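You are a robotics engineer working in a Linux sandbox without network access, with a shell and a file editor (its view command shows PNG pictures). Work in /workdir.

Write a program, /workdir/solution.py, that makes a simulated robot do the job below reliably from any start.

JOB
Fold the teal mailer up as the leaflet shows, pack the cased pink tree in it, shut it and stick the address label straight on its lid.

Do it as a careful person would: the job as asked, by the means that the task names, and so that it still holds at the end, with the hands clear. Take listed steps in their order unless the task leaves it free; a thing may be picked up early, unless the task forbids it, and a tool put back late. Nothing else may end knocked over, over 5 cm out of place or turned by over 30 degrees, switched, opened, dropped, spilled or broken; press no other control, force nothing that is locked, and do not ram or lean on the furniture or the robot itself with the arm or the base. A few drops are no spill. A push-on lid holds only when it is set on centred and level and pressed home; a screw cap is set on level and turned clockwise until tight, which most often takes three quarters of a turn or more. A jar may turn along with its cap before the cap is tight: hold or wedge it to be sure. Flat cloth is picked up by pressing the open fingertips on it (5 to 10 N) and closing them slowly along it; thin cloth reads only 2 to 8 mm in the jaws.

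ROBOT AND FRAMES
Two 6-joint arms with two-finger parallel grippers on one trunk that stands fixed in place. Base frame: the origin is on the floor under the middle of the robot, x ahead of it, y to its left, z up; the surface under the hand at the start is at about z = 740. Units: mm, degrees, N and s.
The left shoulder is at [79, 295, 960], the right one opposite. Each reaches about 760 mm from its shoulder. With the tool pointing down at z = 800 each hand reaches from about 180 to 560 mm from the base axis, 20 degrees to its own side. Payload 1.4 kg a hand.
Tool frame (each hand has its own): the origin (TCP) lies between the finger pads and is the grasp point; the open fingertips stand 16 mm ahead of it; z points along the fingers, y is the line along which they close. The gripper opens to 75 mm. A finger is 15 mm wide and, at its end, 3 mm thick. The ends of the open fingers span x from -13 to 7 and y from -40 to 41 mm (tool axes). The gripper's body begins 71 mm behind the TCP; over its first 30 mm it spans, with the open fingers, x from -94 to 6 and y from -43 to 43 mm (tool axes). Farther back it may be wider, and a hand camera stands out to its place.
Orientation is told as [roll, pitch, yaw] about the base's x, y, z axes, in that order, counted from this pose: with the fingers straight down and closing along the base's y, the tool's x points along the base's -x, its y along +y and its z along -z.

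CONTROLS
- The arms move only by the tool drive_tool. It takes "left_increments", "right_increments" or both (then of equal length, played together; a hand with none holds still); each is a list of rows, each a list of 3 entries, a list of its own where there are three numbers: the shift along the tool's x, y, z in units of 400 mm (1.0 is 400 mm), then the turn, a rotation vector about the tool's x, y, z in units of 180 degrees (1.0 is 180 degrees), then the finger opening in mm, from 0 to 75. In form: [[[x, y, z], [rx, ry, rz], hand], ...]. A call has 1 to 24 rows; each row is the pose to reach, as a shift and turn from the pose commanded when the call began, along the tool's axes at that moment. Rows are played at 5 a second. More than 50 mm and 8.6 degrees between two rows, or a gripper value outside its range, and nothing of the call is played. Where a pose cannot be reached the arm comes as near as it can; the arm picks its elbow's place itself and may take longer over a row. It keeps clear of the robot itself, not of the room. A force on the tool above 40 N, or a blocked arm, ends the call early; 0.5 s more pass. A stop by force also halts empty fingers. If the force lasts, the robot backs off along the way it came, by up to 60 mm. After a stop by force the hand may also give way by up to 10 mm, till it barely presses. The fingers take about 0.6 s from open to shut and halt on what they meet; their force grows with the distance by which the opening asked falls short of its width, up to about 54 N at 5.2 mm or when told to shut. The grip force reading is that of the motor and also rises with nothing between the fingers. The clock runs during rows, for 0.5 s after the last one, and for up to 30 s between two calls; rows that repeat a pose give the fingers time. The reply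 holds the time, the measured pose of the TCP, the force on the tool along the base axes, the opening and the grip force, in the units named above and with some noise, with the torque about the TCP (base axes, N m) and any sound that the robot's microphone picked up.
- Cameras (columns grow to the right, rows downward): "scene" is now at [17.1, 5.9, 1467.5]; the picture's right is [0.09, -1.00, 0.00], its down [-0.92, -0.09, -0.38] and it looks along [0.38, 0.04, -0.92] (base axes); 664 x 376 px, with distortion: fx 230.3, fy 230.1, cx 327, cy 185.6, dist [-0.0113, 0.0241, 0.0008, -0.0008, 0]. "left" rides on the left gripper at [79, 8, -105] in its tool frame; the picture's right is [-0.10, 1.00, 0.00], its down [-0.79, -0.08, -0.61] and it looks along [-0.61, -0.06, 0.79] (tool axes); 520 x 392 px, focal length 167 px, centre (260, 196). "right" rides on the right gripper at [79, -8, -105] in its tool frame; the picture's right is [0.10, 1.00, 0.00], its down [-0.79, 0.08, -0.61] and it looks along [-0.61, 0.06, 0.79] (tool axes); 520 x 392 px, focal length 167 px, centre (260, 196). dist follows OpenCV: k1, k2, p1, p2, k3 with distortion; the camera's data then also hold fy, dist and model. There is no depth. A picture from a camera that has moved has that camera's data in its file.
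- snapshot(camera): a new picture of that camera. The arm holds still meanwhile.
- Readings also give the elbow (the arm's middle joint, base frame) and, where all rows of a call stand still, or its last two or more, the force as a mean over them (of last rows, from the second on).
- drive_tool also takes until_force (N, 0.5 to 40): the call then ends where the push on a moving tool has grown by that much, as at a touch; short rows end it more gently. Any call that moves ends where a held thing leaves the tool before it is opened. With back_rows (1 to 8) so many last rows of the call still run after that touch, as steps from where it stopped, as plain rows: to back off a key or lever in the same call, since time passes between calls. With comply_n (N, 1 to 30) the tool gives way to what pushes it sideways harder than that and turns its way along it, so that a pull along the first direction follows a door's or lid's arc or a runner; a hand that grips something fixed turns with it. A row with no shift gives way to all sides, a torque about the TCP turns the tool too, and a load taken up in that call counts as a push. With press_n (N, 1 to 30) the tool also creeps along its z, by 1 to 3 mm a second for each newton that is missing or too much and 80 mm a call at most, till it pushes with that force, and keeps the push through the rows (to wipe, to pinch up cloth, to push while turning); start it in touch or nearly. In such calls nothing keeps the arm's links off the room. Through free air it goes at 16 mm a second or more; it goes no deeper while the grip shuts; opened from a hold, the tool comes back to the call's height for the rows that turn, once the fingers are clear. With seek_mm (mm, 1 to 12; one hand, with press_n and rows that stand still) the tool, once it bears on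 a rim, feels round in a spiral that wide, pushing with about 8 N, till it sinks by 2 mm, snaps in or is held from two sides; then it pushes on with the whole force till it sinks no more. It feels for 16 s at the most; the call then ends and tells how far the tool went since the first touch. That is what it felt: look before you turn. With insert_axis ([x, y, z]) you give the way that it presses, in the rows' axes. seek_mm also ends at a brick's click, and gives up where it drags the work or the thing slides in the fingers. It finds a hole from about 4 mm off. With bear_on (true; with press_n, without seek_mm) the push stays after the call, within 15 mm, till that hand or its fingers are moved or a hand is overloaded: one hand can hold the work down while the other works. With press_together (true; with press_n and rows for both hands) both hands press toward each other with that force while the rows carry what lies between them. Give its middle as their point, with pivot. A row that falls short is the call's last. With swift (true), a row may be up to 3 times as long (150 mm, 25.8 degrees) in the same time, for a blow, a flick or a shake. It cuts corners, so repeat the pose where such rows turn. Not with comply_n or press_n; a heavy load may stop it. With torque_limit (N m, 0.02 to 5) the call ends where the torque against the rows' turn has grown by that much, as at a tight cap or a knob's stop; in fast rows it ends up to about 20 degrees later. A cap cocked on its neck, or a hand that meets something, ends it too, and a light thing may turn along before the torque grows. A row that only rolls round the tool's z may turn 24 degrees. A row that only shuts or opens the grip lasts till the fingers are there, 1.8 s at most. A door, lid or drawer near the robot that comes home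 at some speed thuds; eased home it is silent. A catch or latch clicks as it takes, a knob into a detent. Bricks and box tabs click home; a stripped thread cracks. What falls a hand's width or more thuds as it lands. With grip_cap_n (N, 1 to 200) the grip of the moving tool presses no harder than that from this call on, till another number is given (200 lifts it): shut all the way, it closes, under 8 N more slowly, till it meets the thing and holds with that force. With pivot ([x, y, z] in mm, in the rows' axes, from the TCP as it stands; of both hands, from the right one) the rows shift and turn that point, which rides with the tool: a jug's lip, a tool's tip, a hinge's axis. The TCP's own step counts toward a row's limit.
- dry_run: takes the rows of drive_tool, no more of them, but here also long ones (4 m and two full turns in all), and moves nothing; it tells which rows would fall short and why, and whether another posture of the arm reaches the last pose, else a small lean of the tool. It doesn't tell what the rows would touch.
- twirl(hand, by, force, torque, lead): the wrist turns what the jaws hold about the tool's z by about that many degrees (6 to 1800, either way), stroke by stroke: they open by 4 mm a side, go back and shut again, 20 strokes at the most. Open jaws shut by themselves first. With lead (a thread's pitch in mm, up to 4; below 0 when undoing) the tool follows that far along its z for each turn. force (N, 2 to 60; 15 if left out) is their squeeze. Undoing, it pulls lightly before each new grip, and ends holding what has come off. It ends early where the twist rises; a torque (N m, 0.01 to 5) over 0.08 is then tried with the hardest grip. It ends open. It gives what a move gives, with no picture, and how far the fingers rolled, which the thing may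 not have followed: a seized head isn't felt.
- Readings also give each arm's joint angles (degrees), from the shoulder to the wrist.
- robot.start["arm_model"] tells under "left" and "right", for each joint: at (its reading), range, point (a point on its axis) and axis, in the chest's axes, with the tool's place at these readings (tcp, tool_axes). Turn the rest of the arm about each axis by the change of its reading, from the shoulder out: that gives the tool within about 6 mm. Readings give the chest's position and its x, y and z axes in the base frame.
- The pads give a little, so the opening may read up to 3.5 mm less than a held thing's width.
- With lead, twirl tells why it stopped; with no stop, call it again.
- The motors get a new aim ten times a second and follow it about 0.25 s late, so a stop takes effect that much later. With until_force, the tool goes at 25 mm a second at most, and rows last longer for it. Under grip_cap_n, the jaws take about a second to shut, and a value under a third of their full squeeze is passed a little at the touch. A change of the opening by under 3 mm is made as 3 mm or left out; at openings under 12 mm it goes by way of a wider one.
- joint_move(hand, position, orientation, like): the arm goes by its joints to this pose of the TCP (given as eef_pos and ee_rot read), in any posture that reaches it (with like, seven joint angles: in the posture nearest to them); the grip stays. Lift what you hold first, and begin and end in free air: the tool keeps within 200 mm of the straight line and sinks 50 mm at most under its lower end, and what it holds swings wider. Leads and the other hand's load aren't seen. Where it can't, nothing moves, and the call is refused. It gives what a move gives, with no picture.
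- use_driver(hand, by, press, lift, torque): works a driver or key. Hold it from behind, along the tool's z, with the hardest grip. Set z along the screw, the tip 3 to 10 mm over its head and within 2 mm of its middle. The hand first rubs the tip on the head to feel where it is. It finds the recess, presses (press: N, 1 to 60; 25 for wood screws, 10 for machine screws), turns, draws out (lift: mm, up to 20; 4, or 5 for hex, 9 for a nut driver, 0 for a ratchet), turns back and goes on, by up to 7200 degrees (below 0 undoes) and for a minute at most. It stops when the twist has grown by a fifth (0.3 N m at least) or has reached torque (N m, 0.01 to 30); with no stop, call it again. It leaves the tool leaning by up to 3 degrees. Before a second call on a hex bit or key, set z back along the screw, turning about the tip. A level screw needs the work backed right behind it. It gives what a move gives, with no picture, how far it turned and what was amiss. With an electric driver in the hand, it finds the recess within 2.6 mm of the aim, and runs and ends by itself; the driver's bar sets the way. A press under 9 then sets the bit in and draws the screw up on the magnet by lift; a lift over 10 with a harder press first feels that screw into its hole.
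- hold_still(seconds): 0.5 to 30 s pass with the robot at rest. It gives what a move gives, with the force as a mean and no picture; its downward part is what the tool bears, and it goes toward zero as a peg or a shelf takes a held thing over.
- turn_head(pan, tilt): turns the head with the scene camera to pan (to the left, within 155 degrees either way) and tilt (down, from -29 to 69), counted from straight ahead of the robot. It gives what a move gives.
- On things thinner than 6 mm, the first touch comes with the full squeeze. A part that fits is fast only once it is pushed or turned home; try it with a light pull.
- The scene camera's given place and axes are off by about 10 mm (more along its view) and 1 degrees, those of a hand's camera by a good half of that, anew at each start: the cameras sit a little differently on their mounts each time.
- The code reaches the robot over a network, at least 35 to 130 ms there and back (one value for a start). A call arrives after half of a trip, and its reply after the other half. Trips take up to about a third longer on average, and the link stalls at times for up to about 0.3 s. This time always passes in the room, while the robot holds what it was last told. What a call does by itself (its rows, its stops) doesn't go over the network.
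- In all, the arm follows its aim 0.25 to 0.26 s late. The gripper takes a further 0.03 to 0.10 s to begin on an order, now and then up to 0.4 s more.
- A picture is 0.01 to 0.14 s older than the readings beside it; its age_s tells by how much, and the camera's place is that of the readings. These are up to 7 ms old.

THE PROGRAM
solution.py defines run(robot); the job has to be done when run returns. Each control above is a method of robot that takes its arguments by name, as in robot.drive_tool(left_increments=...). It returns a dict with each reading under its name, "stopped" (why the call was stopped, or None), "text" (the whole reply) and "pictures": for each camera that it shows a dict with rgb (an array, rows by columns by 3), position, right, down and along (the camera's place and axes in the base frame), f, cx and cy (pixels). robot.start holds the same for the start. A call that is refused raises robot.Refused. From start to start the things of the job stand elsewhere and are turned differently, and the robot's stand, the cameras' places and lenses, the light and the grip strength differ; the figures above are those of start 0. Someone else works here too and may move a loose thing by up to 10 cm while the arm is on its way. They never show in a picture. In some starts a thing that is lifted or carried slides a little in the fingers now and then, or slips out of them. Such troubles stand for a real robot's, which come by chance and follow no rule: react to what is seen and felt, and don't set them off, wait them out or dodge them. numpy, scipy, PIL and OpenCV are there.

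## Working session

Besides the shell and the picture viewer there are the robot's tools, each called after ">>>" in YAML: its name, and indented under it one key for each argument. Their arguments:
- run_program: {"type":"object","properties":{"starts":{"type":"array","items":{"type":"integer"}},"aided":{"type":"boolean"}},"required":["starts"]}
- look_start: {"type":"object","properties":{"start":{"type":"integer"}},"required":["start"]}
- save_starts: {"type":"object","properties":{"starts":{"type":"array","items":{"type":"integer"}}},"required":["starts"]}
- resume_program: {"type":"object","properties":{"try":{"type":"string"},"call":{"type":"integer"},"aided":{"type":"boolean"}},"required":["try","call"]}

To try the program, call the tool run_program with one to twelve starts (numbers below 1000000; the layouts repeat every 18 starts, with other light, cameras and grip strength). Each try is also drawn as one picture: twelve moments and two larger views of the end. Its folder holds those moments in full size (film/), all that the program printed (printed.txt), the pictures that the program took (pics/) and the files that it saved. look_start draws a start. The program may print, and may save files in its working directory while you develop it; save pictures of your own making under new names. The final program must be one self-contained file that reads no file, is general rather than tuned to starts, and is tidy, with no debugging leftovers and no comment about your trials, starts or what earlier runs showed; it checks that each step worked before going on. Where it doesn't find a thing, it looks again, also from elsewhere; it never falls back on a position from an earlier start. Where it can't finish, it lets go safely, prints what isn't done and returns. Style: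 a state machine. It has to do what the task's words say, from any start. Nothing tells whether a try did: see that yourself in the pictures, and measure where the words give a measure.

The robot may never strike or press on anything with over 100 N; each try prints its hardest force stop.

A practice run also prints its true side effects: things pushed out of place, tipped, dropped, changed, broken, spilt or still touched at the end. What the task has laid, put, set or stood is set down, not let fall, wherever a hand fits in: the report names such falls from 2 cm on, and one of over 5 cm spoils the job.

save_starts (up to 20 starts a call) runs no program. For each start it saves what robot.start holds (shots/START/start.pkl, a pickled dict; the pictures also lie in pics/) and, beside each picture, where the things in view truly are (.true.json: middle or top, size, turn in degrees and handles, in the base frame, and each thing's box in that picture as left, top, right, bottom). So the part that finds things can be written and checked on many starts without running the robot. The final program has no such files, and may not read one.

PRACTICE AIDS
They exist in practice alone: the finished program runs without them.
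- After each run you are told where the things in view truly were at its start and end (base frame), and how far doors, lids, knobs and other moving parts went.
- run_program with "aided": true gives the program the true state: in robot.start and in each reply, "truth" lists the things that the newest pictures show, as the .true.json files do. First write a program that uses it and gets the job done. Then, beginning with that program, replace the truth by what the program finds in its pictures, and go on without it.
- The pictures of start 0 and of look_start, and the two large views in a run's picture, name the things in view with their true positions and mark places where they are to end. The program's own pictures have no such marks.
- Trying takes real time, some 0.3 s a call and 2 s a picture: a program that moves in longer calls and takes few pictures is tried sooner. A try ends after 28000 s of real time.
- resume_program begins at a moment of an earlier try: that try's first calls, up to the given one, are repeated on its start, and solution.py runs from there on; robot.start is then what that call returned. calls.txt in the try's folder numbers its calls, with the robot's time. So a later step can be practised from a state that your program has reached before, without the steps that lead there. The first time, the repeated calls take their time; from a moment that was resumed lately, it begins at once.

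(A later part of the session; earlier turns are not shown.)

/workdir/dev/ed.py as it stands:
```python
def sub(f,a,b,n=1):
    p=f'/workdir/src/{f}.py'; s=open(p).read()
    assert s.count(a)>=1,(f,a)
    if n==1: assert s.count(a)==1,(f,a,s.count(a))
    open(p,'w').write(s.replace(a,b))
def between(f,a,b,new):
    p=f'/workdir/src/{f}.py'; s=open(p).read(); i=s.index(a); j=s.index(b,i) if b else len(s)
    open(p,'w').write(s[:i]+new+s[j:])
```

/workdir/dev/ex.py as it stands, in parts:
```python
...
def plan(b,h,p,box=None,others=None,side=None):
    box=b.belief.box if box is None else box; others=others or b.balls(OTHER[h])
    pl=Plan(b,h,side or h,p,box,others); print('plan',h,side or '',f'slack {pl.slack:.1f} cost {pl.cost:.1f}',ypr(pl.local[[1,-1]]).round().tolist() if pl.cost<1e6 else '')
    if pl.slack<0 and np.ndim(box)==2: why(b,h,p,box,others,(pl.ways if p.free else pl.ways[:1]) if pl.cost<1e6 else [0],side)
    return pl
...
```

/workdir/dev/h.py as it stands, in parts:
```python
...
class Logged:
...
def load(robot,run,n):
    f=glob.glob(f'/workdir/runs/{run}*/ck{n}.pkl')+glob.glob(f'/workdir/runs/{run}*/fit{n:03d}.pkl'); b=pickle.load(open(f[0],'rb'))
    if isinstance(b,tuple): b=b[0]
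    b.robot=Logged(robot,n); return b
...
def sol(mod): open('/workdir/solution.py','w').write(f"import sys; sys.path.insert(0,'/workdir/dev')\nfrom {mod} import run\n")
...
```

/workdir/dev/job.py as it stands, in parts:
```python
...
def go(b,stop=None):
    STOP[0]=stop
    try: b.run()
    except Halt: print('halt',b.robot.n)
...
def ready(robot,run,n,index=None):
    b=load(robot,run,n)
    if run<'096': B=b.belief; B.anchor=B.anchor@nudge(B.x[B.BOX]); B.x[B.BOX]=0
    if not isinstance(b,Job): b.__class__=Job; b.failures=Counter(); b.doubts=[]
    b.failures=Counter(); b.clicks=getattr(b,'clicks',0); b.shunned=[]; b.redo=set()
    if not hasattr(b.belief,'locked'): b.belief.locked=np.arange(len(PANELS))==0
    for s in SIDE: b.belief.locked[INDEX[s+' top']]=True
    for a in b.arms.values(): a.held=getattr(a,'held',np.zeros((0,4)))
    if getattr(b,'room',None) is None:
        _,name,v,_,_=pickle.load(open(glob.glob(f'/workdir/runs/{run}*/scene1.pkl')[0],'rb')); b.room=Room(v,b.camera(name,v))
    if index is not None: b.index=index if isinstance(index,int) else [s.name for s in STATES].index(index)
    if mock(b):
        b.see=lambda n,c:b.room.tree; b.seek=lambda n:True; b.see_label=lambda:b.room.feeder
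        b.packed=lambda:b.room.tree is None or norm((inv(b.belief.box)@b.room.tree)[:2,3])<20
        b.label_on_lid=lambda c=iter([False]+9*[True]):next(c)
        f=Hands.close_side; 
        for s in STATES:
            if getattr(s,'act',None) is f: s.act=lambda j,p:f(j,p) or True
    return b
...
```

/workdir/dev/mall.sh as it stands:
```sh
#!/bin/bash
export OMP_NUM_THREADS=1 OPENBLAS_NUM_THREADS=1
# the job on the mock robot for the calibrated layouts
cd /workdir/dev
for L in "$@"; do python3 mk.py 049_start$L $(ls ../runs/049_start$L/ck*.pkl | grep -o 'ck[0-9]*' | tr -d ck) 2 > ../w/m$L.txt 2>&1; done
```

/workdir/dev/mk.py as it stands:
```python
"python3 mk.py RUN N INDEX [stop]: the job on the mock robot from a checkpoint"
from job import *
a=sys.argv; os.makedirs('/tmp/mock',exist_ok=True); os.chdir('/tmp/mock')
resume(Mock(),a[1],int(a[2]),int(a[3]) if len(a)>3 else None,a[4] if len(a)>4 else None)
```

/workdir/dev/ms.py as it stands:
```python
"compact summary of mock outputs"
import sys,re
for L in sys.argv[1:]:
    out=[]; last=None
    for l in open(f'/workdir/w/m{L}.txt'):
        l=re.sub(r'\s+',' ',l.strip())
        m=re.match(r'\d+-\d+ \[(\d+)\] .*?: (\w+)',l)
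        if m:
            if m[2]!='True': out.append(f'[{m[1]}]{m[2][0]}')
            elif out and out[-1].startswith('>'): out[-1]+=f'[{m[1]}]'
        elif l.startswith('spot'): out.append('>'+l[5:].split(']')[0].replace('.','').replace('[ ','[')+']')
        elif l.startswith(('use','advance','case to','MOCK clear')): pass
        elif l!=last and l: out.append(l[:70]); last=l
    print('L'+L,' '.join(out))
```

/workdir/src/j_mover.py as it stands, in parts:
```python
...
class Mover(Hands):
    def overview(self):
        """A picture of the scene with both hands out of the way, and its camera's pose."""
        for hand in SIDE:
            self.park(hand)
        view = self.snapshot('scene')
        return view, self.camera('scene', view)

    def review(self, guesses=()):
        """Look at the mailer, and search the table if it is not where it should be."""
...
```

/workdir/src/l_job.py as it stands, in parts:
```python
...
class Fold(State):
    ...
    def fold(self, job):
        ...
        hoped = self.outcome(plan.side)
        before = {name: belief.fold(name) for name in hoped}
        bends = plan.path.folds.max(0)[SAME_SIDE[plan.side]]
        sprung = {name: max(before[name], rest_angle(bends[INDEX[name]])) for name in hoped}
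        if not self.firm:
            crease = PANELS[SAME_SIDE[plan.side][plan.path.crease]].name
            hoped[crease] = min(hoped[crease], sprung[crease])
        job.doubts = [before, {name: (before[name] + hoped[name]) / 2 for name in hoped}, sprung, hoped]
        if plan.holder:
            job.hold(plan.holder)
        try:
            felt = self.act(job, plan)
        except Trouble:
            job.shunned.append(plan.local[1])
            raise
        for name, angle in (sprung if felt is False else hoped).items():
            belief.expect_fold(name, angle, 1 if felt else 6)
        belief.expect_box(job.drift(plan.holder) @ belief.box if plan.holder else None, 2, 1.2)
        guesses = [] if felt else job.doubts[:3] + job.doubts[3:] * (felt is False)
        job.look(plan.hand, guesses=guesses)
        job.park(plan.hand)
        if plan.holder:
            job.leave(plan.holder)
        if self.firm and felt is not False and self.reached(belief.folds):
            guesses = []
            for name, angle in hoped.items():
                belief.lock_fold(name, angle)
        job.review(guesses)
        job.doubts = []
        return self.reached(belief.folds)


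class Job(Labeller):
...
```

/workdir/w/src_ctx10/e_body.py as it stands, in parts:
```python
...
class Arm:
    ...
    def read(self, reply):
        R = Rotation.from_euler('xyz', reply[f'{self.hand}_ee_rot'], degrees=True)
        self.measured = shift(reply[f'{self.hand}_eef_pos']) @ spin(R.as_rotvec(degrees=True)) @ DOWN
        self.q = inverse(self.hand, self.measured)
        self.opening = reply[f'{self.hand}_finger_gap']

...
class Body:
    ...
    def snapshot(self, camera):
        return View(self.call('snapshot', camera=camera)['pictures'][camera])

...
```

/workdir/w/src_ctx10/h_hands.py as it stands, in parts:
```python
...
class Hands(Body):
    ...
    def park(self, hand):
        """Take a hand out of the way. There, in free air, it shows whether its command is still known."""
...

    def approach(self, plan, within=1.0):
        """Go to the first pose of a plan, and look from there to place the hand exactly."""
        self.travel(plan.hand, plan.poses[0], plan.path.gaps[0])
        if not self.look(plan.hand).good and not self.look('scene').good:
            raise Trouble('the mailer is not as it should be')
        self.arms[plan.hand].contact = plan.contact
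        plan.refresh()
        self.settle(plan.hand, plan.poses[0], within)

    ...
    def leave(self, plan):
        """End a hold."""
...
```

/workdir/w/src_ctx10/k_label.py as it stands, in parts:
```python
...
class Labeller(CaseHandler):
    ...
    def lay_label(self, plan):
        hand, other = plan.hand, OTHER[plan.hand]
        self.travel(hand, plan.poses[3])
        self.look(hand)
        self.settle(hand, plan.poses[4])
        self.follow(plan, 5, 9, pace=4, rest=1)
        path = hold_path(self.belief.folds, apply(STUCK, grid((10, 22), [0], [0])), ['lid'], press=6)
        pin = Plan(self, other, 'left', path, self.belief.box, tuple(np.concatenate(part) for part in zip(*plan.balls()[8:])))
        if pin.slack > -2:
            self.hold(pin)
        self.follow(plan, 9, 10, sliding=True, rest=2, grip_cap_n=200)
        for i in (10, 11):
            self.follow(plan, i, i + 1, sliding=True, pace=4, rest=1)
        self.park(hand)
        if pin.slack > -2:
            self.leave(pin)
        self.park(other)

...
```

```bash
cd /workdir/dev; export OMP_NUM_THREADS=1 OPENBLAS_NUM_THREADS=1; python3 - <<'E'
from ed import *
sub('h_hands',"""    def approach(self, plan, within=1.0):""","""    def park_both(self):
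        \"\"\"One arm may be in the other's way.\"\"\"
        with suppress(Trouble):
            self.park('left')
        self.park('right')
        self.park('left')

    def approach(self, plan, within=1.0):""")
sub('j_mover',"""        for hand in SIDE:
            self.park(hand)
        view = self.snapshot('scene')""","""        self.park_both()
        view = self.snapshot('scene')""")
sub('k_label',"""        self.park(hand)
        if pin.slack > -2:
            self.leave(pin)
        self.park(other)
""","""        if pin.slack > -2:
            self.leave(pin)
""")
sub('l_job',"""        job.park(plan.hand)
        if plan.holder:
            job.leave(plan.holder)
""","""        if plan.holder:
            with suppress(Trouble):
                job.park(plan.hand)
            job.leave(plan.holder)
""")
E
cat > survey.py <<'E'
from job import *
def run(robot): go(Job(Logged(robot)),'make room')
E
python3 -c "import h; h.sol('survey')"; (./mall.sh 3 12 >/dev/null 2>&1 &)
```

```text
(no output)
```

>>> run_program:
  starts: [1,2,4,6,8,9,10,13,17]
  aided: true

```text
start 1: the program ran to its end; ended at 67 s after 43 calls; force stops 0; side effects: none; picture: runs/104_start1/film.png
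truly, at the start (base frame, mm): teal mailer middle [480.0, 21.0, 741.0], turned -140.0 degrees; cased pink tree middle [381.0, 323.0, 760.0], turned 133.0 degrees; teal mailer inside top [483.0, 18.0, 743.0], turned -140.0 degrees; address label middle [351.0, -277.0, 815.0], turned -95.0 degrees; teal mailer right front ear middle [339.0, 16.0, 741.0], turned to -0.0 degrees (shut 90.0, open 0.0); label feeder middle [391.0, -281.0, 777.0], turned -95.0 degrees; teal mailer front wall middle [424.0, 88.0, 741.0], turned to 0.0 degrees (shut 90.0, open 0.0); teal mailer right outer wall middle [390.0, -55.0, 741.0], turned to -0.0 degrees (shut 90.0, open 0.0); teal mailer right wall top middle [365.0, -76.0, 741.0], turned to 0.0 degrees (shut 90.0, open 0.0); teal mailer right inner wall middle [341.0, -96.0, 741.0], turned to 0.0 degrees (shut 90.0, open 0.0); teal mailer left front ear middle [509.0, 159.0, 741.0], turned to -0.0 degrees (shut 90.0, open 0.0); yellow citrine tree middle [356.0, 425.0, 772.0], turned -90.0 degrees; teal mailer right back ear middle [451.0, -117.0, 741.0], turned to 0.0 degrees (shut 90.0, open 0.0); teal mailer left outer wall middle [570.0, 96.0, 741.0], turned to -0.0 degrees (shut 90.0, open 0.0); teal mailer back wall middle [537.0, -47.0, 741.0], turned to -0.0 degrees (shut 90.0, open 0.0); blue sodalite tree middle [436.0, 425.0, 772.0], turned -90.0 degrees
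truly, at the end (base frame, mm): teal mailer middle [480.0, 21.0, 741.0], turned -140.0 degrees; cased pink tree middle [381.0, 323.0, 760.0], turned 133.0 degrees; teal mailer inside top [483.0, 18.0, 743.0], turned -140.0 degrees; address label middle [351.0, -277.0, 815.0], turned -95.0 degrees; yellow citrine tree middle [356.0, 425.0, 772.0], turned -90.0 degrees; orange carnelian tree middle [321.0, 485.0, 772.0], turned -90.0 degrees; purple amethyst tree middle [401.0, 485.0, 772.0], turned -90.0 degrees; blue sodalite tree middle [436.0, 425.0, 772.0], turned -90.0 degrees; stepped side middle [433.0, 551.0, 850.0], turned -90.0 degrees; label feeder middle [391.0, -281.0, 777.0], turned -95.0 degrees; green aventurine tree middle [486.0, 485.0, 772.0], turned -90.0 degrees; stepped side middle [433.0, 599.0, 850.0], turned -90.0 degrees; red garnet tree middle [521.0, 425.0, 772.0], turned -90.0 degrees; slotted block middle [433.0, 575.0, 750.0], turned -90.0 degrees; teal mailer right lid wing middle [518.0, -177.0, 741.0], turned to 0.0 degrees (shut 90.0, open 0.0); teal mailer left front ear middle [509.0, 159.0, 741.0], turned to -0.0 degrees (shut 90.0, open 0.0)
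truly, parts that move: teal mailer right front ear turns from 90 (shut) to 0 (open) degrees: -0 at the start, -0 to -0 on the way, -0 at the end; teal mailer front wall turns from 90 (shut) to 0 (open) degrees: 0 at the start, 0 to 0 on the way, 0 at the end; teal mailer right outer wall turns from 90 (shut) to 0 (open) degrees: -0 at the start, -0 to -0 on the way, -0 at the end; teal mailer right wall top turns from 90 (shut) to 0 (open) degrees: 0 at the start, 0 to 0 on the way, 0 at the end; teal mailer right inner wall turns from 90 (shut) to 0 (open) degrees: 0 at the start, 0 to 0 on the way, 0 at the end; teal mailer left front ear turns from 90 (shut) to 0 (open) degrees: -0 at the start, -0 to -0 on the way, -0 at the end; teal mailer right back ear turns from 90 (shut) to 0 (open) degrees: 0 at the start, 0 to 0 on the way, 0 at the end; teal mailer left outer wall turns from 90 (shut) to 0 (open) degrees: -0 at the start, -0 to -0 on the way, -0 at the end
0-16 [0] find where the cameras sit: True |  | box 480 21 -50 est 0 0 0 28s
16-43 [1] survey the table: True |  | box 480 21 -50 est 471 20 -50 65s
halt 43

start 2: the program ran to its end; ended at 69 s after 43 calls; force stops 0; side effects: none; picture: runs/104_start2/film.png
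truly, at the start (base frame, mm): teal mailer middle [439.0, 99.0, 741.0], turned -147.0 degrees; cased pink tree middle [390.0, 389.0, 760.0], turned 6.0 degrees; teal mailer inside top [441.0, 96.0, 743.0], turned -147.0 degrees; address label middle [575.0, -251.0, 815.0], turned -101.0 degrees; teal mailer front wall middle [392.0, 173.0, 741.0], turned to 0.0 degrees (shut 90.0, open 0.0); teal mailer left front ear middle [486.0, 232.0, 741.0], turned to -0.0 degrees (shut 90.0, open 0.0); yellow citrine tree middle [406.0, 475.0, 772.0], turned -90.0 degrees; blue sodalite tree middle [486.0, 475.0, 772.0], turned -90.0 degrees; teal mailer right front ear middle [299.0, 113.0, 741.0], turned to -0.0 degrees (shut 90.0, open 0.0); orange carnelian tree middle [371.0, 535.0, 772.0], turned -90.0 degrees; teal mailer left outer wall middle [538.0, 163.0, 741.0], turned to -0.0 degrees (shut 90.0, open 0.0); purple amethyst tree middle [451.0, 535.0, 772.0], turned -90.0 degrees; teal mailer left wall top middle [565.0, 180.0, 741.0], turned to 0.0 degrees (shut 90.0, open 0.0); red garnet tree middle [571.0, 475.0, 772.0], turned -90.0 degrees; teal mailer left inner wall middle [592.0, 197.0, 741.0], turned to 0.0 degrees (shut 90.0, open 0.0); teal mailer right outer wall middle [340.0, 36.0, 741.0], turned to -0.0 degrees (shut 90.0, open 0.0)
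truly, at the end (base frame, mm): teal mailer middle [439.0, 99.0, 741.0], turned -147.0 degrees; cased pink tree middle [390.0, 389.0, 760.0], turned 6.0 degrees; teal mailer inside top [441.0, 96.0, 743.0], turned -147.0 degrees; address label middle [575.0, -251.0, 815.0], turned -101.0 degrees; yellow citrine tree middle [406.0, 475.0, 772.0], turned -90.0 degrees; orange carnelian tree middle [371.0, 535.0, 772.0], turned -90.0 degrees; blue sodalite tree middle [486.0, 475.0, 772.0], turned -90.0 degrees; purple amethyst tree middle [451.0, 535.0, 772.0], turned -90.0 degrees; stepped side middle [483.0, 601.0, 850.0], turned -90.0 degrees; green aventurine tree middle [536.0, 535.0, 772.0], turned -90.0 degrees; red garnet tree middle [571.0, 475.0, 772.0], turned -90.0 degrees; stepped side middle [483.0, 649.0, 850.0], turned -90.0 degrees; slotted block middle [483.0, 625.0, 750.0], turned -90.0 degrees; teal mailer left front ear middle [486.0, 232.0, 741.0], turned to -0.0 degrees (shut 90.0, open 0.0); teal mailer front wall middle [392.0, 173.0, 741.0], turned to 0.0 degrees (shut 90.0, open 0.0); teal mailer right front ear middle [299.0, 113.0, 741.0], turned to -0.0 degrees (shut 90.0, open 0.0)
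truly, parts that move: teal mailer front wall turns from 90 (shut) to 0 (open) degrees: 0 at the start, 0 to 0 on the way, 0 at the end; teal mailer left front ear turns from 90 (shut) to 0 (open) degrees: -0 at the start, -0 to -0 on the way, -0 at the end; teal mailer right front ear turns from 90 (shut) to 0 (open) degrees: -0 at the start, -0 to -0 on the way, -0 at the end; teal mailer left outer wall turns from 90 (shut) to 0 (open) degrees: -0 at the start, -0 to -0 on the way, -0 at the end; teal mailer left wall top turns from 90 (shut) to 0 (open) degrees: 0 at the start, 0 to 0 on the way, 0 at the end; teal mailer left inner wall turns from 90 (shut) to 0 (open) degrees: 0 at the start, 0 to 0 on the way, 0 at the end; teal mailer right outer wall turns from 90 (shut) to 0 (open) degrees: -0 at the start, -0 to -0 on the way, -0 at the end; teal mailer left back ear turns from 90 (shut) to 0 (open) degrees: 0 at the start, 0 to 0 on the way, 0 at the end
0-16 [0] find where the cameras sit: True |  | box 439 99 -57 est 0 0 0 27s
16-43 [1] survey the table: True |  | box 439 99 -57 est 431 111 -55 88s
halt 43

start 4: the program ran to its end; ended at 69 s after 43 calls; force stops 0; side effects: none; picture: runs/104_start4/film.png
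truly, at the start (base frame, mm): teal mailer middle [387.0, 115.0, 741.0], turned -139.0 degrees; cased pink tree middle [266.0, 305.0, 760.0], turned -13.0 degrees; teal mailer inside top [389.0, 112.0, 743.0], turned -139.0 degrees; address label middle [396.0, -253.0, 815.0], turned -78.0 degrees; teal mailer front wall middle [329.0, 181.0, 741.0], turned to 0.0 degrees (shut 90.0, open 0.0); teal mailer right inner wall middle [250.0, -5.0, 741.0], turned to 0.0 degrees (shut 90.0, open 0.0); teal mailer right wall top middle [274.0, 16.0, 741.0], turned to 0.0 degrees (shut 90.0, open 0.0); teal mailer left front ear middle [413.0, 253.0, 741.0], turned to -0.0 degrees (shut 90.0, open 0.0); teal mailer right outer wall middle [298.0, 37.0, 741.0], turned to -0.0 degrees (shut 90.0, open 0.0); teal mailer right back ear middle [361.0, -24.0, 741.0], turned to 0.0 degrees (shut 90.0, open 0.0); teal mailer right front ear middle [246.0, 106.0, 741.0], turned to -0.0 degrees (shut 90.0, open 0.0); teal mailer left outer wall middle [475.0, 192.0, 741.0], turned to -0.0 degrees (shut 90.0, open 0.0); teal mailer left wall top middle [499.0, 214.0, 741.0], turned to 0.0 degrees (shut 90.0, open 0.0); yellow citrine tree middle [306.0, 425.0, 772.0], turned -90.0 degrees; teal mailer right lid wing middle [429.0, -82.0, 741.0], turned to 0.0 degrees (shut 90.0, open 0.0); blue sodalite tree middle [386.0, 425.0, 772.0], turned -90.0 degrees
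truly, at the end (base frame, mm): teal mailer middle [387.0, 115.0, 741.0], turned -139.0 degrees; cased pink tree middle [266.0, 305.0, 760.0], turned -13.0 degrees; teal mailer inside top [389.0, 112.0, 743.0], turned -139.0 degrees; address label middle [396.0, -253.0, 815.0], turned -78.0 degrees; yellow citrine tree middle [306.0, 425.0, 772.0], turned -90.0 degrees; orange carnelian tree middle [271.0, 485.0, 772.0], turned -90.0 degrees; purple amethyst tree middle [351.0, 485.0, 772.0], turned -90.0 degrees; blue sodalite tree middle [386.0, 425.0, 772.0], turned -90.0 degrees; stepped side middle [383.0, 551.0, 850.0], turned -90.0 degrees; green aventurine tree middle [436.0, 485.0, 772.0], turned -90.0 degrees; red garnet tree middle [471.0, 425.0, 772.0], turned -90.0 degrees; stepped side middle [383.0, 599.0, 850.0], turned -90.0 degrees; label feeder middle [435.0, -244.0, 777.0], turned -78.0 degrees; slotted block middle [383.0, 575.0, 750.0], turned -90.0 degrees; teal mailer left front ear middle [413.0, 253.0, 741.0], turned to -0.0 degrees (shut 90.0, open 0.0); teal mailer front wall middle [329.0, 181.0, 741.0], turned to 0.0 degrees (shut 90.0, open 0.0)
truly, parts that move: teal mailer front wall turns from 90 (shut) to 0 (open) degrees: 0 at the start, 0 to 0 on the way, 0 at the end; teal mailer right inner wall turns from 90 (shut) to 0 (open) degrees: 0 at the start, 0 to 0 on the way, 0 at the end; teal mailer right wall top turns from 90 (shut) to 0 (open) degrees: 0 at the start, 0 to 0 on the way, 0 at the end; teal mailer left front ear turns from 90 (shut) to 0 (open) degrees: -0 at the start, -0 to -0 on the way, -0 at the end; teal mailer right outer wall turns from 90 (shut) to 0 (open) degrees: -0 at the start, -0 to -0 on the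 way, -0 at the end; teal mailer right back ear turns from 90 (shut) to 0 (open) degrees: 0 at the start, 0 to 0 on the way, 0 at the end; teal mailer right front ear turns from 90 (shut) to 0 (open) degrees: -0 at the start, -0 to -0 on the way, -0 at the end; teal mailer left outer wall turns from 90 (shut) to 0 (open) degrees: -0 at the start, -0 to -0 on the way, -0 at the end
0-16 [0] find where the cameras sit: True |  | box 387 115 -49 est 0 0 0 24s
16-43 [1] survey the table: True |  | box 387 115 -49 est 392 106 -50 81s
halt 43

start 6: the program ran to its end; ended at 69 s after 41 calls; force stops 0; side effects: none; picture: runs/104_start6/film.png
truly, at the start (base frame, mm): teal mailer middle [447.0, -77.0, 741.0], turned -94.0 degrees; cased pink tree middle [443.0, 235.0, 760.0], turned 163.0 degrees; teal mailer inside top [451.0, -77.0, 743.0], turned -94.0 degrees; address label middle [593.0, -402.0, 815.0], turned -106.0 degrees; orange carnelian tree middle [421.0, 385.0, 772.0], turned -90.0 degrees; purple amethyst tree middle [501.0, 385.0, 772.0], turned -90.0 degrees; stepped side middle [533.0, 499.0, 850.0], turned -90.0 degrees; stepped side middle [533.0, 451.0, 850.0], turned -90.0 degrees; yellow citrine tree middle [456.0, 325.0, 772.0], turned -90.0 degrees; slotted block middle [534.0, 475.0, 750.0], turned -90.0 degrees; blue sodalite tree middle [536.0, 325.0, 772.0], turned -90.0 degrees; green aventurine tree middle [586.0, 385.0, 772.0], turned -90.0 degrees; walnut stand base middle [533.0, 650.0, 749.0], turned -90.0 degrees; red garnet tree middle [621.0, 325.0, 772.0], turned -90.0 degrees; teal mailer right inner wall middle [434.0, -258.0, 741.0], turned to 0.0 degrees (shut 90.0, open 0.0); teal mailer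 right front ear middle [352.0, -181.0, 741.0], turned to -0.0 degrees (shut 90.0, open 0.0)
truly, at the end (base frame, mm): teal mailer middle [447.0, -77.0, 741.0], turned -94.0 degrees; cased pink tree middle [443.0, 235.0, 760.0], turned 163.0 degrees; teal mailer inside top [451.0, -77.0, 743.0], turned -94.0 degrees; address label middle [593.0, -402.0, 815.0], turned -106.0 degrees; orange carnelian tree middle [421.0, 385.0, 772.0], turned -90.0 degrees; yellow citrine tree middle [456.0, 325.0, 772.0], turned -90.0 degrees; purple amethyst tree middle [501.0, 385.0, 772.0], turned -90.0 degrees; stepped side middle [533.0, 451.0, 850.0], turned -90.0 degrees; stepped side middle [533.0, 499.0, 850.0], turned -90.0 degrees; teal mailer right inner wall middle [434.0, -258.0, 741.0], turned to 0.0 degrees (shut 90.0, open 0.0); blue sodalite tree middle [536.0, 325.0, 772.0], turned -90.0 degrees; slotted block middle [534.0, 475.0, 750.0], turned -90.0 degrees; teal mailer right wall top middle [436.0, -226.0, 741.0], turned to 0.0 degrees (shut 90.0, open 0.0); green aventurine tree middle [586.0, 385.0, 772.0], turned -90.0 degrees; teal mailer right front ear middle [352.0, -181.0, 741.0], turned to -0.0 degrees (shut 90.0, open 0.0); teal mailer right outer wall middle [438.0, -194.0, 741.0], turned to -0.0 degrees (shut 90.0, open 0.0)
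truly, parts that move: teal mailer right inner wall turns from 90 (shut) to 0 (open) degrees: 0 at the start, 0 to 0 on the way, 0 at the end; teal mailer right front ear turns from 90 (shut) to 0 (open) degrees: -0 at the start, -0 to -0 on the way, -0 at the end; teal mailer left inner wall turns from 90 (shut) to 0 (open) degrees: 0 at the start, 0 to 0 on the way, 0 at the end; teal mailer left wall top turns from 90 (shut) to 0 (open) degrees: 0 at the start, 0 to 0 on the way, 0 at the end; teal mailer left front ear turns from 90 (shut) to 0 (open) degrees: -0 at the start, -0 to -0 on the way, -0 at the end; teal mailer left outer wall turns from 90 (shut) to 0 (open) degrees: -0 at the start, -0 to -0 on the way, -0 at the end; teal mailer right wall top turns from 90 (shut) to 0 (open) degrees: 0 at the start, 0 to 0 on the way, 0 at the end; teal mailer right outer wall turns from 90 (shut) to 0 (open) degrees: -0 at the start, -0 to -0 on the way, -0 at the end
0-16 [0] find where the cameras sit: True |  | box 447 -77 -4 est 0 0 0 31s
16-41 [1] survey the table: True |  | box 447 -77 -4 est 445 -79 -5 77s
halt 41

start 8: the program ran to its end; ended at 67 s after 43 calls; force stops 0; side effects: none; picture: runs/104_start8/film.png
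truly, at the start (base frame, mm): teal mailer middle [401.0, 14.0, 741.0], turned -96.0 degrees; cased pink tree middle [578.0, 191.0, 760.0], turned 142.0 degrees; teal mailer inside top [405.0, 14.0, 743.0], turned -96.0 degrees; address label middle [566.0, -280.0, 815.0], turned -73.0 degrees; orange carnelian tree middle [371.0, 485.0, 772.0], turned -90.0 degrees; yellow citrine tree middle [406.0, 425.0, 772.0], turned -90.0 degrees; purple amethyst tree middle [451.0, 485.0, 772.0], turned -90.0 degrees; blue sodalite tree middle [486.0, 425.0, 772.0], turned -90.0 degrees; stepped side middle [483.0, 551.0, 850.0], turned -90.0 degrees; stepped side middle [483.0, 599.0, 850.0], turned -90.0 degrees; slotted block middle [484.0, 575.0, 750.0], turned -90.0 degrees; green aventurine tree middle [536.0, 485.0, 772.0], turned -90.0 degrees; new roller middle [531.0, -750.0, 766.0], turned -90.0 degrees; roller cradle middle [531.0, -745.0, 752.0], turned -90.0 degrees; red garnet tree middle [571.0, 425.0, 772.0], turned -90.0 degrees; teal mailer left inner wall middle [421.0, 195.0, 741.0], turned to 0.0 degrees (shut 90.0, open 0.0)
truly, at the end (base frame, mm): teal mailer middle [401.0, 14.0, 741.0], turned -96.0 degrees; cased pink tree middle [578.0, 191.0, 760.0], turned 142.0 degrees; teal mailer inside top [405.0, 14.0, 743.0], turned -96.0 degrees; address label middle [566.0, -280.0, 815.0], turned -73.0 degrees; orange carnelian tree middle [371.0, 485.0, 772.0], turned -90.0 degrees; yellow citrine tree middle [406.0, 425.0, 772.0], turned -90.0 degrees; purple amethyst tree middle [451.0, 485.0, 772.0], turned -90.0 degrees; blue sodalite tree middle [486.0, 425.0, 772.0], turned -90.0 degrees; stepped side middle [483.0, 551.0, 850.0], turned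 -90.0 degrees; green aventurine tree middle [536.0, 485.0, 772.0], turned -90.0 degrees; stepped side middle [483.0, 599.0, 850.0], turned -90.0 degrees; slotted block middle [484.0, 575.0, 750.0], turned -90.0 degrees; red garnet tree middle [571.0, 425.0, 772.0], turned -90.0 degrees; teal mailer left inner wall middle [421.0, 195.0, 741.0], turned to 0.0 degrees (shut 90.0, open 0.0); teal mailer right inner wall middle [381.0, -166.0, 741.0], turned to 0.0 degrees (shut 90.0, open 0.0); teal mailer left wall top middle [417.0, 163.0, 741.0], turned to 0.0 degrees (shut 90.0, open 0.0)
truly, parts that move: teal mailer left inner wall turns from 90 (shut) to 0 (open) degrees: 0 at the start, 0 to 0 on the way, 0 at the end; teal mailer left wall top turns from 90 (shut) to 0 (open) degrees: 0 at the start, 0 to 0 on the way, 0 at the end; teal mailer left outer wall turns from 90 (shut) to 0 (open) degrees: -0 at the start, -0 to -0 on the way, -0 at the end; teal mailer left front ear turns from 90 (shut) to 0 (open) degrees: -0 at the start, -0 to -0 on the way, -0 at the end; teal mailer left back ear turns from 90 (shut) to 0 (open) degrees: 0 at the start, 0 to 0 on the way, 0 at the end; teal mailer right inner wall turns from 90 (shut) to 0 (open) degrees: 0 at the start, 0 to 0 on the way, 0 at the end; teal mailer right wall top turns from 90 (shut) to 0 (open) degrees: 0 at the start, 0 to 0 on the way, 0 at the end; teal mailer right outer wall turns from 90 (shut) to 0 (open) degrees: -0 at the start, -0 to -0 on the way, -0 at the end
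0-16 [0] find where the cameras sit: True |  | box 401 14 -6 est 0 0 0 28s
16-43 [1] survey the table: True |  | box 401 14 -6 est 402 10 -6 73s
halt 43

start 9: the program ran to its end; ended at 70 s after 47 calls; force stops 0; side effects: none; picture: runs/104_start9/film.png
truly, at the start (base frame, mm): teal mailer middle [308.0, -2.0, 741.0], turned -71.0 degrees; cased pink tree middle [478.0, 314.0, 760.0], turned 134.0 degrees; teal mailer inside top [311.0, -1.0, 743.0], turned -71.0 degrees; address label middle [460.0, -307.0, 815.0], turned -102.0 degrees; teal mailer left outer wall middle [269.0, 109.0, 741.0], turned to -0.0 degrees (shut 90.0, open 0.0); teal mailer left back ear middle [353.0, 131.0, 741.0], turned to 0.0 degrees (shut 90.0, open 0.0); teal mailer left wall top middle [259.0, 140.0, 741.0], turned to 0.0 degrees (shut 90.0, open 0.0); teal mailer left inner wall middle [248.0, 170.0, 741.0], turned to 0.0 degrees (shut 90.0, open 0.0); teal mailer back wall middle [391.0, 27.0, 741.0], turned to -0.0 degrees (shut 90.0, open 0.0); teal mailer left front ear middle [189.0, 75.0, 741.0], turned to -0.0 degrees (shut 90.0, open 0.0); teal mailer left lid wing middle [442.0, 148.0, 741.0], turned to 0.0 degrees (shut 90.0, open 0.0); teal mailer front wall middle [225.0, -31.0, 741.0], turned to 0.0 degrees (shut 90.0, open 0.0); teal mailer lid middle [472.0, 55.0, 741.0], turned to -0.0 degrees (shut 90.0, open 0.0); teal mailer right back ear middle [426.0, -79.0, 741.0], turned to 0.0 degrees (shut 90.0, open 0.0); teal mailer right outer wall middle [346.0, -113.0, 741.0], turned to -0.0 degrees (shut 90.0, open 0.0); teal mailer tuck flap middle [551.0, 82.0, 741.0], turned to -0.0 degrees (shut 90.0, open 0.0)
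truly, at the end (base frame, mm): teal mailer middle [308.0, -2.0, 741.0], turned -71.0 degrees; cased pink tree middle [478.0, 314.0, 760.0], turned 134.0 degrees; teal mailer inside top [311.0, -1.0, 743.0], turned -71.0 degrees; address label middle [460.0, -307.0, 815.0], turned -102.0 degrees; yellow citrine tree middle [306.0, 425.0, 772.0], turned -90.0 degrees; orange carnelian tree middle [271.0, 485.0, 772.0], turned -90.0 degrees; blue sodalite tree middle [386.0, 425.0, 772.0], turned -90.0 degrees; purple amethyst tree middle [351.0, 485.0, 772.0], turned -90.0 degrees; stepped side middle [383.0, 551.0, 850.0], turned -90.0 degrees; green aventurine tree middle [436.0, 485.0, 772.0], turned -90.0 degrees; red garnet tree middle [471.0, 425.0, 772.0], turned -90.0 degrees; stepped side middle [383.0, 599.0, 850.0], turned -90.0 degrees; slotted block middle [384.0, 575.0, 750.0], turned -90.0 degrees; label feeder middle [499.0, -315.0, 777.0], turned -102.0 degrees; teal mailer right inner wall middle [367.0, -174.0, 741.0], turned to 0.0 degrees (shut 90.0, open 0.0); teal mailer left inner wall middle [248.0, 170.0, 741.0], turned to 0.0 degrees (shut 90.0, open 0.0)
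truly, parts that move: teal mailer left outer wall turns from 90 (shut) to 0 (open) degrees: -0 at the start, -0 to -0 on the way, -0 at the end; teal mailer left back ear turns from 90 (shut) to 0 (open) degrees: 0 at the start, 0 to 0 on the way, 0 at the end; teal mailer left wall top turns from 90 (shut) to 0 (open) degrees: 0 at the start, 0 to 0 on the way, 0 at the end; teal mailer left inner wall turns from 90 (shut) to 0 (open) degrees: 0 at the start, 0 to 0 on the way, 0 at the end; teal mailer back wall turns from 90 (shut) to 0 (open) degrees: -0 at the start, -0 to -0 on the way, -0 at the end; teal mailer left front ear turns from 90 (shut) to 0 (open) degrees: -0 at the start, -0 to -0 on the way, -0 at the end; teal mailer left lid wing turns from 90 (shut) to 0 (open) degrees: 0 at the start, 0 to 0 on the way, 0 at the end; teal mailer front wall turns from 90 (shut) to 0 (open) degrees: 0 at the start, 0 to 0 on the way, 0 at the end
0-16 [0] find where the cameras sit: True |  | box 308 -2 19 est 0 0 0 24s
16-47 [1] survey the table: True |  | box 308 -2 19 est 310 -1 18 82s
halt 47

start 10: the program ran to its end; ended at 69 s after 45 calls; force stops 0; side effects: none; picture: runs/104_start10/film.png
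truly, at the start (base frame, mm): teal mailer middle [387.0, -41.0, 741.0], turned -67.0 degrees; cased pink tree middle [461.0, 225.0, 760.0], turned -138.0 degrees; teal mailer inside top [391.0, -39.0, 743.0], turned -67.0 degrees; address label middle [425.0, -353.0, 815.0], turned -96.0 degrees; orange carnelian tree middle [271.0, 435.0, 772.0], turned -90.0 degrees; purple amethyst tree middle [351.0, 435.0, 772.0], turned -90.0 degrees; yellow citrine tree middle [306.0, 375.0, 772.0], turned -90.0 degrees; stepped side middle [383.0, 501.0, 850.0], turned -90.0 degrees; blue sodalite tree middle [386.0, 375.0, 772.0], turned -90.0 degrees; stepped side middle [383.0, 549.0, 850.0], turned -90.0 degrees; green aventurine tree middle [436.0, 435.0, 772.0], turned -90.0 degrees; slotted block middle [384.0, 525.0, 750.0], turned -90.0 degrees; red garnet tree middle [471.0, 375.0, 772.0], turned -90.0 degrees; walnut stand base middle [383.0, 700.0, 749.0], turned -90.0 degrees; label feeder middle [465.0, -358.0, 777.0], turned -96.0 degrees; teal mailer left inner wall middle [315.0, 126.0, 741.0], turned to 0.0 degrees (shut 90.0, open 0.0)
truly, at the end (base frame, mm): teal mailer middle [387.0, -41.0, 741.0], turned -67.0 degrees; cased pink tree middle [461.0, 225.0, 760.0], turned -138.0 degrees; teal mailer inside top [391.0, -39.0, 743.0], turned -67.0 degrees; address label middle [425.0, -353.0, 815.0], turned -96.0 degrees; stepped side middle [383.0, 501.0, 850.0], turned -90.0 degrees; orange carnelian tree middle [271.0, 435.0, 772.0], turned -90.0 degrees; purple amethyst tree middle [351.0, 435.0, 772.0], turned -90.0 degrees; yellow citrine tree middle [306.0, 375.0, 772.0], turned -90.0 degrees; blue sodalite tree middle [386.0, 375.0,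 772.0], turned -90.0 degrees; stepped side middle [383.0, 549.0, 850.0], turned -90.0 degrees; green aventurine tree middle [436.0, 435.0, 772.0], turned -90.0 degrees; red garnet tree middle [471.0, 375.0, 772.0], turned -90.0 degrees; label feeder middle [465.0, -358.0, 777.0], turned -96.0 degrees; slotted block middle [384.0, 525.0, 750.0], turned -90.0 degrees; teal mailer right front ear middle [352.0, -177.0, 741.0], turned to -0.0 degrees (shut 90.0, open 0.0); teal mailer right inner wall middle [460.0, -207.0, 741.0], turned to 0.0 degrees (shut 90.0, open 0.0)
truly, parts that move: teal mailer left inner wall turns from 90 (shut) to 0 (open) degrees: 0 at the start, 0 to 0 on the way, 0 at the end; teal mailer left back ear turns from 90 (shut) to 0 (open) degrees: 0 at the start, 0 to 0 on the way, 0 at the end; teal mailer left lid wing turns from 90 (shut) to 0 (open) degrees: 0 at the start, 0 to 0 on the way, 0 at the end; teal mailer left wall top turns from 90 (shut) to 0 (open) degrees: 0 at the start, 0 to 0 on the way, 0 at the end; teal mailer left outer wall turns from 90 (shut) to 0 (open) degrees: -0 at the start, -0 to -0 on the way, -0 at the end; teal mailer right inner wall turns from 90 (shut) to 0 (open) degrees: 0 at the start, 0 to 0 on the way, 0 at the end; teal mailer right wall top turns from 90 (shut) to 0 (open) degrees: 0 at the start, 0 to 0 on the way, 0 at the end; teal mailer right front ear turns from 90 (shut) to 0 (open) degrees: -0 at the start, -0 to -0 on the way, -0 at the end
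0-16 [0] find where the cameras sit: True |  | box 387 -41 23 est 0 0 0 24s
16-45 [1] survey the table: True |  | box 387 -41 23 est 393 -42 23 85s
halt 45

start 13: the program ran to its end; ended at 72 s after 47 calls; force stops 0; side effects: none; picture: runs/104_start13/film.png
truly, at the start (base frame, mm): teal mailer middle [325.0, -19.0, 741.0], turned -81.0 degrees; cased pink tree middle [364.0, 259.0, 760.0], turned -135.0 degrees; teal mailer inside top [329.0, -18.0, 743.0], turned -81.0 degrees; address label middle [397.0, -340.0, 815.0], turned -90.0 degrees; teal mailer left outer wall middle [306.0, 97.0, 741.0], turned to -0.0 degrees (shut 90.0, open 0.0); teal mailer left front ear middle [221.0, 77.0, 741.0], turned to -0.0 degrees (shut 90.0, open 0.0); teal mailer left wall top middle [300.0, 129.0, 741.0], turned to 0.0 degrees (shut 90.0, open 0.0); teal mailer left inner wall middle [295.0, 161.0, 741.0], turned to 0.0 degrees (shut 90.0, open 0.0); teal mailer front wall middle [238.0, -33.0, 741.0], turned to 0.0 degrees (shut 90.0, open 0.0); teal mailer left back ear middle [392.0, 105.0, 741.0], turned to 0.0 degrees (shut 90.0, open 0.0); teal mailer right front ear middle [257.0, -142.0, 741.0], turned to -0.0 degrees (shut 90.0, open 0.0); teal mailer right wall top middle [349.0, -166.0, 741.0], turned to 0.0 degrees (shut 90.0, open 0.0); teal mailer right outer wall middle [344.0, -135.0, 741.0], turned to -0.0 degrees (shut 90.0, open 0.0); teal mailer right inner wall middle [354.0, -198.0, 741.0], turned to 0.0 degrees (shut 90.0, open 0.0); teal mailer back wall middle [412.0, -4.0, 741.0], turned to -0.0 degrees (shut 90.0, open 0.0); teal mailer right back ear middle [428.0, -114.0, 741.0], turned to 0.0 degrees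 (shut 90.0, open 0.0)
truly, at the end (base frame, mm): teal mailer middle [325.0, -19.0, 741.0], turned -81.0 degrees; cased pink tree middle [364.0, 259.0, 760.0], turned -135.0 degrees; teal mailer inside top [329.0, -18.0, 743.0], turned -81.0 degrees; address label middle [397.0, -340.0, 815.0], turned -90.0 degrees; stepped side middle [383.0, 501.0, 850.0], turned -90.0 degrees; purple amethyst tree middle [351.0, 435.0, 772.0], turned -90.0 degrees; yellow citrine tree middle [306.0, 375.0, 772.0], turned -90.0 degrees; orange carnelian tree middle [271.0, 435.0, 772.0], turned -90.0 degrees; blue sodalite tree middle [386.0, 375.0, 772.0], turned -90.0 degrees; stepped side middle [383.0, 549.0, 850.0], turned -90.0 degrees; green aventurine tree middle [436.0, 435.0, 772.0], turned -90.0 degrees; label feeder middle [437.0, -340.0, 777.0], turned -90.0 degrees; red garnet tree middle [471.0, 375.0, 772.0], turned -90.0 degrees; slotted block middle [384.0, 525.0, 750.0], turned -90.0 degrees; teal mailer right inner wall middle [354.0, -198.0, 741.0], turned to 0.0 degrees (shut 90.0, open 0.0); teal mailer left inner wall middle [295.0, 161.0, 741.0], turned to 0.0 degrees (shut 90.0, open 0.0)
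truly, parts that move: teal mailer left outer wall turns from 90 (shut) to 0 (open) degrees: -0 at the start, -0 to -0 on the way, -0 at the end; teal mailer left front ear turns from 90 (shut) to 0 (open) degrees: -0 at the start, -0 to -0 on the way, -0 at the end; teal mailer left wall top turns from 90 (shut) to 0 (open) degrees: 0 at the start, 0 to 0 on the way, 0 at the end; teal mailer left inner wall turns from 90 (shut) to 0 (open) degrees: 0 at the start, 0 to 0 on the way, 0 at the end; teal mailer front wall turns from 90 (shut) to 0 (open) degrees: 0 at the start, 0 to 0 on the way, 0 at the end; teal mailer left back ear turns from 90 (shut) to 0 (open) degrees: 0 at the start, 0 to 0 on the way, 0 at the end; teal mailer right front ear turns from 90 (shut) to 0 (open) degrees: -0 at the start, -0 to -0 on the way, -0 at the end; teal mailer right wall top turns from 90 (shut) to 0 (open) degrees: 0 at the start, 0 to 0 on the way, 0 at the end
0-16 [0] find where the cameras sit: True |  | box 325 -19 9 est 0 0 0 30s
16-47 [1] survey the table: True |  | box 325 -19 9 est 318 -17 9 88s
halt 47

start 17: the program ran to its end; ended at 72 s after 47 calls; force stops 0; side effects: none; picture: runs/104_start17/film.png
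truly, at the start (base frame, mm): teal mailer middle [374.0, 12.0, 741.0], turned 119.0 degrees; cased pink tree middle [347.0, 313.0, 760.0], turned 89.0 degrees; teal mailer inside top [371.0, 10.0, 743.0], turned 119.0 degrees; address label middle [480.0, -263.0, 815.0], turned -91.0 degrees; teal mailer right wall top middle [302.0, 143.0, 741.0], turned to 0.0 degrees (shut 90.0, open 0.0); teal mailer right outer wall middle [317.0, 114.0, 741.0], turned to -0.0 degrees (shut 90.0, open 0.0); teal mailer right inner wall middle [286.0, 171.0, 741.0], turned to 0.0 degrees (shut 90.0, open 0.0); teal mailer right front ear middle [396.0, 151.0, 741.0], turned to -0.0 degrees (shut 90.0, open 0.0); teal mailer right back ear middle [245.0, 67.0, 741.0], turned to 0.0 degrees (shut 90.0, open 0.0); teal mailer front wall middle [451.0, 54.0, 741.0], turned to 0.0 degrees (shut 90.0, open 0.0); teal mailer back wall middle [297.0, -31.0, 741.0], turned to -0.0 degrees (shut 90.0, open 0.0); teal mailer right lid wing middle [173.0, 12.0, 741.0], turned to 0.0 degrees (shut 90.0, open 0.0); teal mailer lid middle [222.0, -73.0, 741.0], turned to -0.0 degrees (shut 90.0, open 0.0); new roller middle [431.0, -700.0, 766.0], turned -90.0 degrees; roller cradle middle [431.0, -695.0, 752.0], turned -90.0 degrees; teal mailer left lid wing middle [268.0, -160.0, 741.0], turned to 0.0 degrees (shut 90.0, open 0.0)
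truly, at the end (base frame, mm): teal mailer middle [374.0, 12.0, 741.0], turned 119.0 degrees; cased pink tree middle [347.0, 313.0, 760.0], turned 89.0 degrees; teal mailer inside top [371.0, 10.0, 743.0], turned 119.0 degrees; address label middle [480.0, -263.0, 815.0], turned -91.0 degrees; yellow citrine tree middle [306.0, 475.0, 772.0], turned -90.0 degrees; blue sodalite tree middle [386.0, 475.0, 772.0], turned -90.0 degrees; purple amethyst tree middle [351.0, 535.0, 772.0], turned -90.0 degrees; orange carnelian tree middle [271.0, 535.0, 772.0], turned -90.0 degrees; stepped side middle [383.0, 601.0, 850.0], turned -90.0 degrees; red garnet tree middle [471.0, 475.0, 772.0], turned -90.0 degrees; green aventurine tree middle [436.0, 535.0, 772.0], turned -90.0 degrees; stepped side middle [383.0, 649.0, 850.0], turned -90.0 degrees; slotted block middle [384.0, 625.0, 750.0], turned -90.0 degrees; label feeder middle [520.0, -264.0, 777.0], turned -91.0 degrees; teal mailer right inner wall middle [286.0, 171.0, 741.0], turned to 0.0 degrees (shut 90.0, open 0.0); teal mailer left lid wing middle [268.0, -160.0, 741.0], turned to 0.0 degrees (shut 90.0, open 0.0)
truly, parts that move: teal mailer right wall top turns from 90 (shut) to 0 (open) degrees: 0 at the start, 0 to 0 on the way, 0 at the end; teal mailer right outer wall turns from 90 (shut) to 0 (open) degrees: -0 at the start, -0 to -0 on the way, -0 at the end; teal mailer right inner wall turns from 90 (shut) to 0 (open) degrees: 0 at the start, 0 to 0 on the way, 0 at the end; teal mailer right front ear turns from 90 (shut) to 0 (open) degrees: -0 at the start, -0 to -0 on the way, -0 at the end; teal mailer right back ear turns from 90 (shut) to 0 (open) degrees: 0 at the start, 0 to 0 on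 the way, 0 at the end; teal mailer front wall turns from 90 (shut) to 0 (open) degrees: 0 at the start, 0 to 0 on the way, 0 at the end; teal mailer back wall turns from 90 (shut) to 0 (open) degrees: -0 at the start, -0 to -0 on the way, -0 at the end; teal mailer right lid wing turns from 90 (shut) to 0 (open) degrees: 0 at the start, 0 to 0 on the way, 0 at the end
0-16 [0] find where the cameras sit: True |  | box 374 12 -151 est 0 0 0 29s
16-47 [1] survey the table: True |  | box 374 12 -151 est 369 6 -152 91s
halt 47
```

```bash
cd /workdir/dev; cat > mall.sh <<'E'
#!/bin/bash
export OMP_NUM_THREADS=1 OPENBLAS_NUM_THREADS=1
# the job on the mock robot for the calibrated layouts
cd /workdir/dev
for L in "$@"; do R=104_start$L; [ -d ../runs/$R ] || R=049_start$L
 nice -n 19 python3 mk.py $R/ $(ls ../runs/$R/ck*.pkl | grep -o 'ck[0-9]*' | tr -d ck | sort -n | tail -1) 2 > ../w/m$L.txt 2>&1; done
E
sleep 200; pgrep -f mk.py; python3 ms.py 3 12; mkdir -p ../w/cks; for d in ../runs/049_start* ../runs/104_start*; do ls $d/ck*.pkl; done | tr '\n' ' '
```

```text
4782
L3 >[360 60 20][3][4] [5]F [8]F >[420 140 -20][11][12][13] [14]F >[380 -20 -20][15][16][17] >[460 200 30][18][19][20] >[320 -100 40][21][22][23] >[340 -40 10][24] >[400 -40 20][25][26][27] [28]F [28]F [28]F Not done: press the label down
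L12 >[400 120 40][4] [5]F
../runs/049_start0/ck42.pkl ../runs/049_start1/ck36.pkl ../runs/049_start11/ck40.pkl ../runs/049_start12/ck38.pkl ../runs/049_start14/ck40.pkl ../runs/049_start15/ck36.pkl ../runs/049_start16/ck42.pkl ../runs/049_start3/ck40.pkl ../runs/049_start5/ck44.pkl ../runs/049_start7/ck36.pkl ../runs/104_start1/ck0.pkl ../runs/104_start1/ck16.pkl ../runs/104_start1/ck43.pkl ../runs/104_start10/ck0.pkl ../runs/104_start10/ck16.pkl ../runs/104_start10/ck45.pkl ../runs/104_start13/ck0.pkl ../runs/104_start13/ck16.pkl ../runs/104_start13/ck47.pkl ../runs/104_start17/ck0.pkl ../runs/104_start17/ck16.pkl ../runs/104_start17/ck47.pkl ../runs/104_start2/ck0.pkl ../runs/104_start2/ck16.pkl ../runs/104_start2/ck43.pkl ../runs/104_start4/ck0.pkl ../runs/104_start4/ck16.pkl ../runs/104_start4/ck43.pkl ../runs/104_start6/ck0.pkl ../runs/104_start6/ck16.pkl ../runs/104_start6/ck41.pkl ../runs/104_start8/ck0.pkl ../runs/104_start8/ck16.pkl ../runs/104_start8/ck43.pkl ../runs/104_start9/ck0.pkl ../runs/104_start9/ck16.pkl ../runs/104_start9/ck47.pkl 
```

```bash
cd /workdir/dev; export OMP_NUM_THREADS=1 OPENBLAS_NUM_THREADS=1; python3 - <<'E'
def sb(f,a,b):
    s=open(f).read(); assert s.count(a)==1,(a,s.count(a)); open(f,'w').write(s.replace(a,b))
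sb('h.py',"f=glob.glob(f'/workdir/runs/{run}*/ck{n}.pkl')+glob.glob(f'/workdir/runs/{run}*/fit{n:03d}.pkl')","f=glob.glob(f'/workdir/runs/{run}/ck{n}.pkl')+glob.glob(f'/workdir/runs/{run}/fit{n:03d}.pkl')")
sb('job.py',"runs/{run}*/scene1.pkl","runs/{run}/scene1.pkl")
sb('job.py',"b.label_on_lid=lambda c=iter([False]+9*[True]):next(c)","b.label_on_lid=lambda c=iter([False]+9*[True]):b.park_both() or next(c)")
sb('mall.sh',"mk.py $R/ ","mk.py $R ")
E
pgrep -af mk.py; python3 ms.py 12
```

```text
L12 >[400 120 40][4] [5]F [8]F >[420 180 -20][12][13] [14]F >[460 120 10][15][16][17] >[400 220 40] MOCK limit right 1.3 plate 71.0 [19.6 68.1 28.4 61.7 29.9 4.2] >[320 -20 20][21][22][23][24] >[360 0 20][25][26] MOCK limit right 31.3 plate -0.4 [ 70.2 14.1 143.7 -12.7 121.9 -53.1] [28]F [28]F [28]F Not done: press the label down
```

```bash
cd /workdir/dev; python3 -c "import h; h.sol('job')"; rm -rf /workdir/w/src_run105; cp -r ../src ../w/src_run105; (setsid ./mall.sh 1 2 4 6 8 9 10 13 14 15 16 17 7 >/dev/null 2>&1 &)
```

```text
(no output)
```

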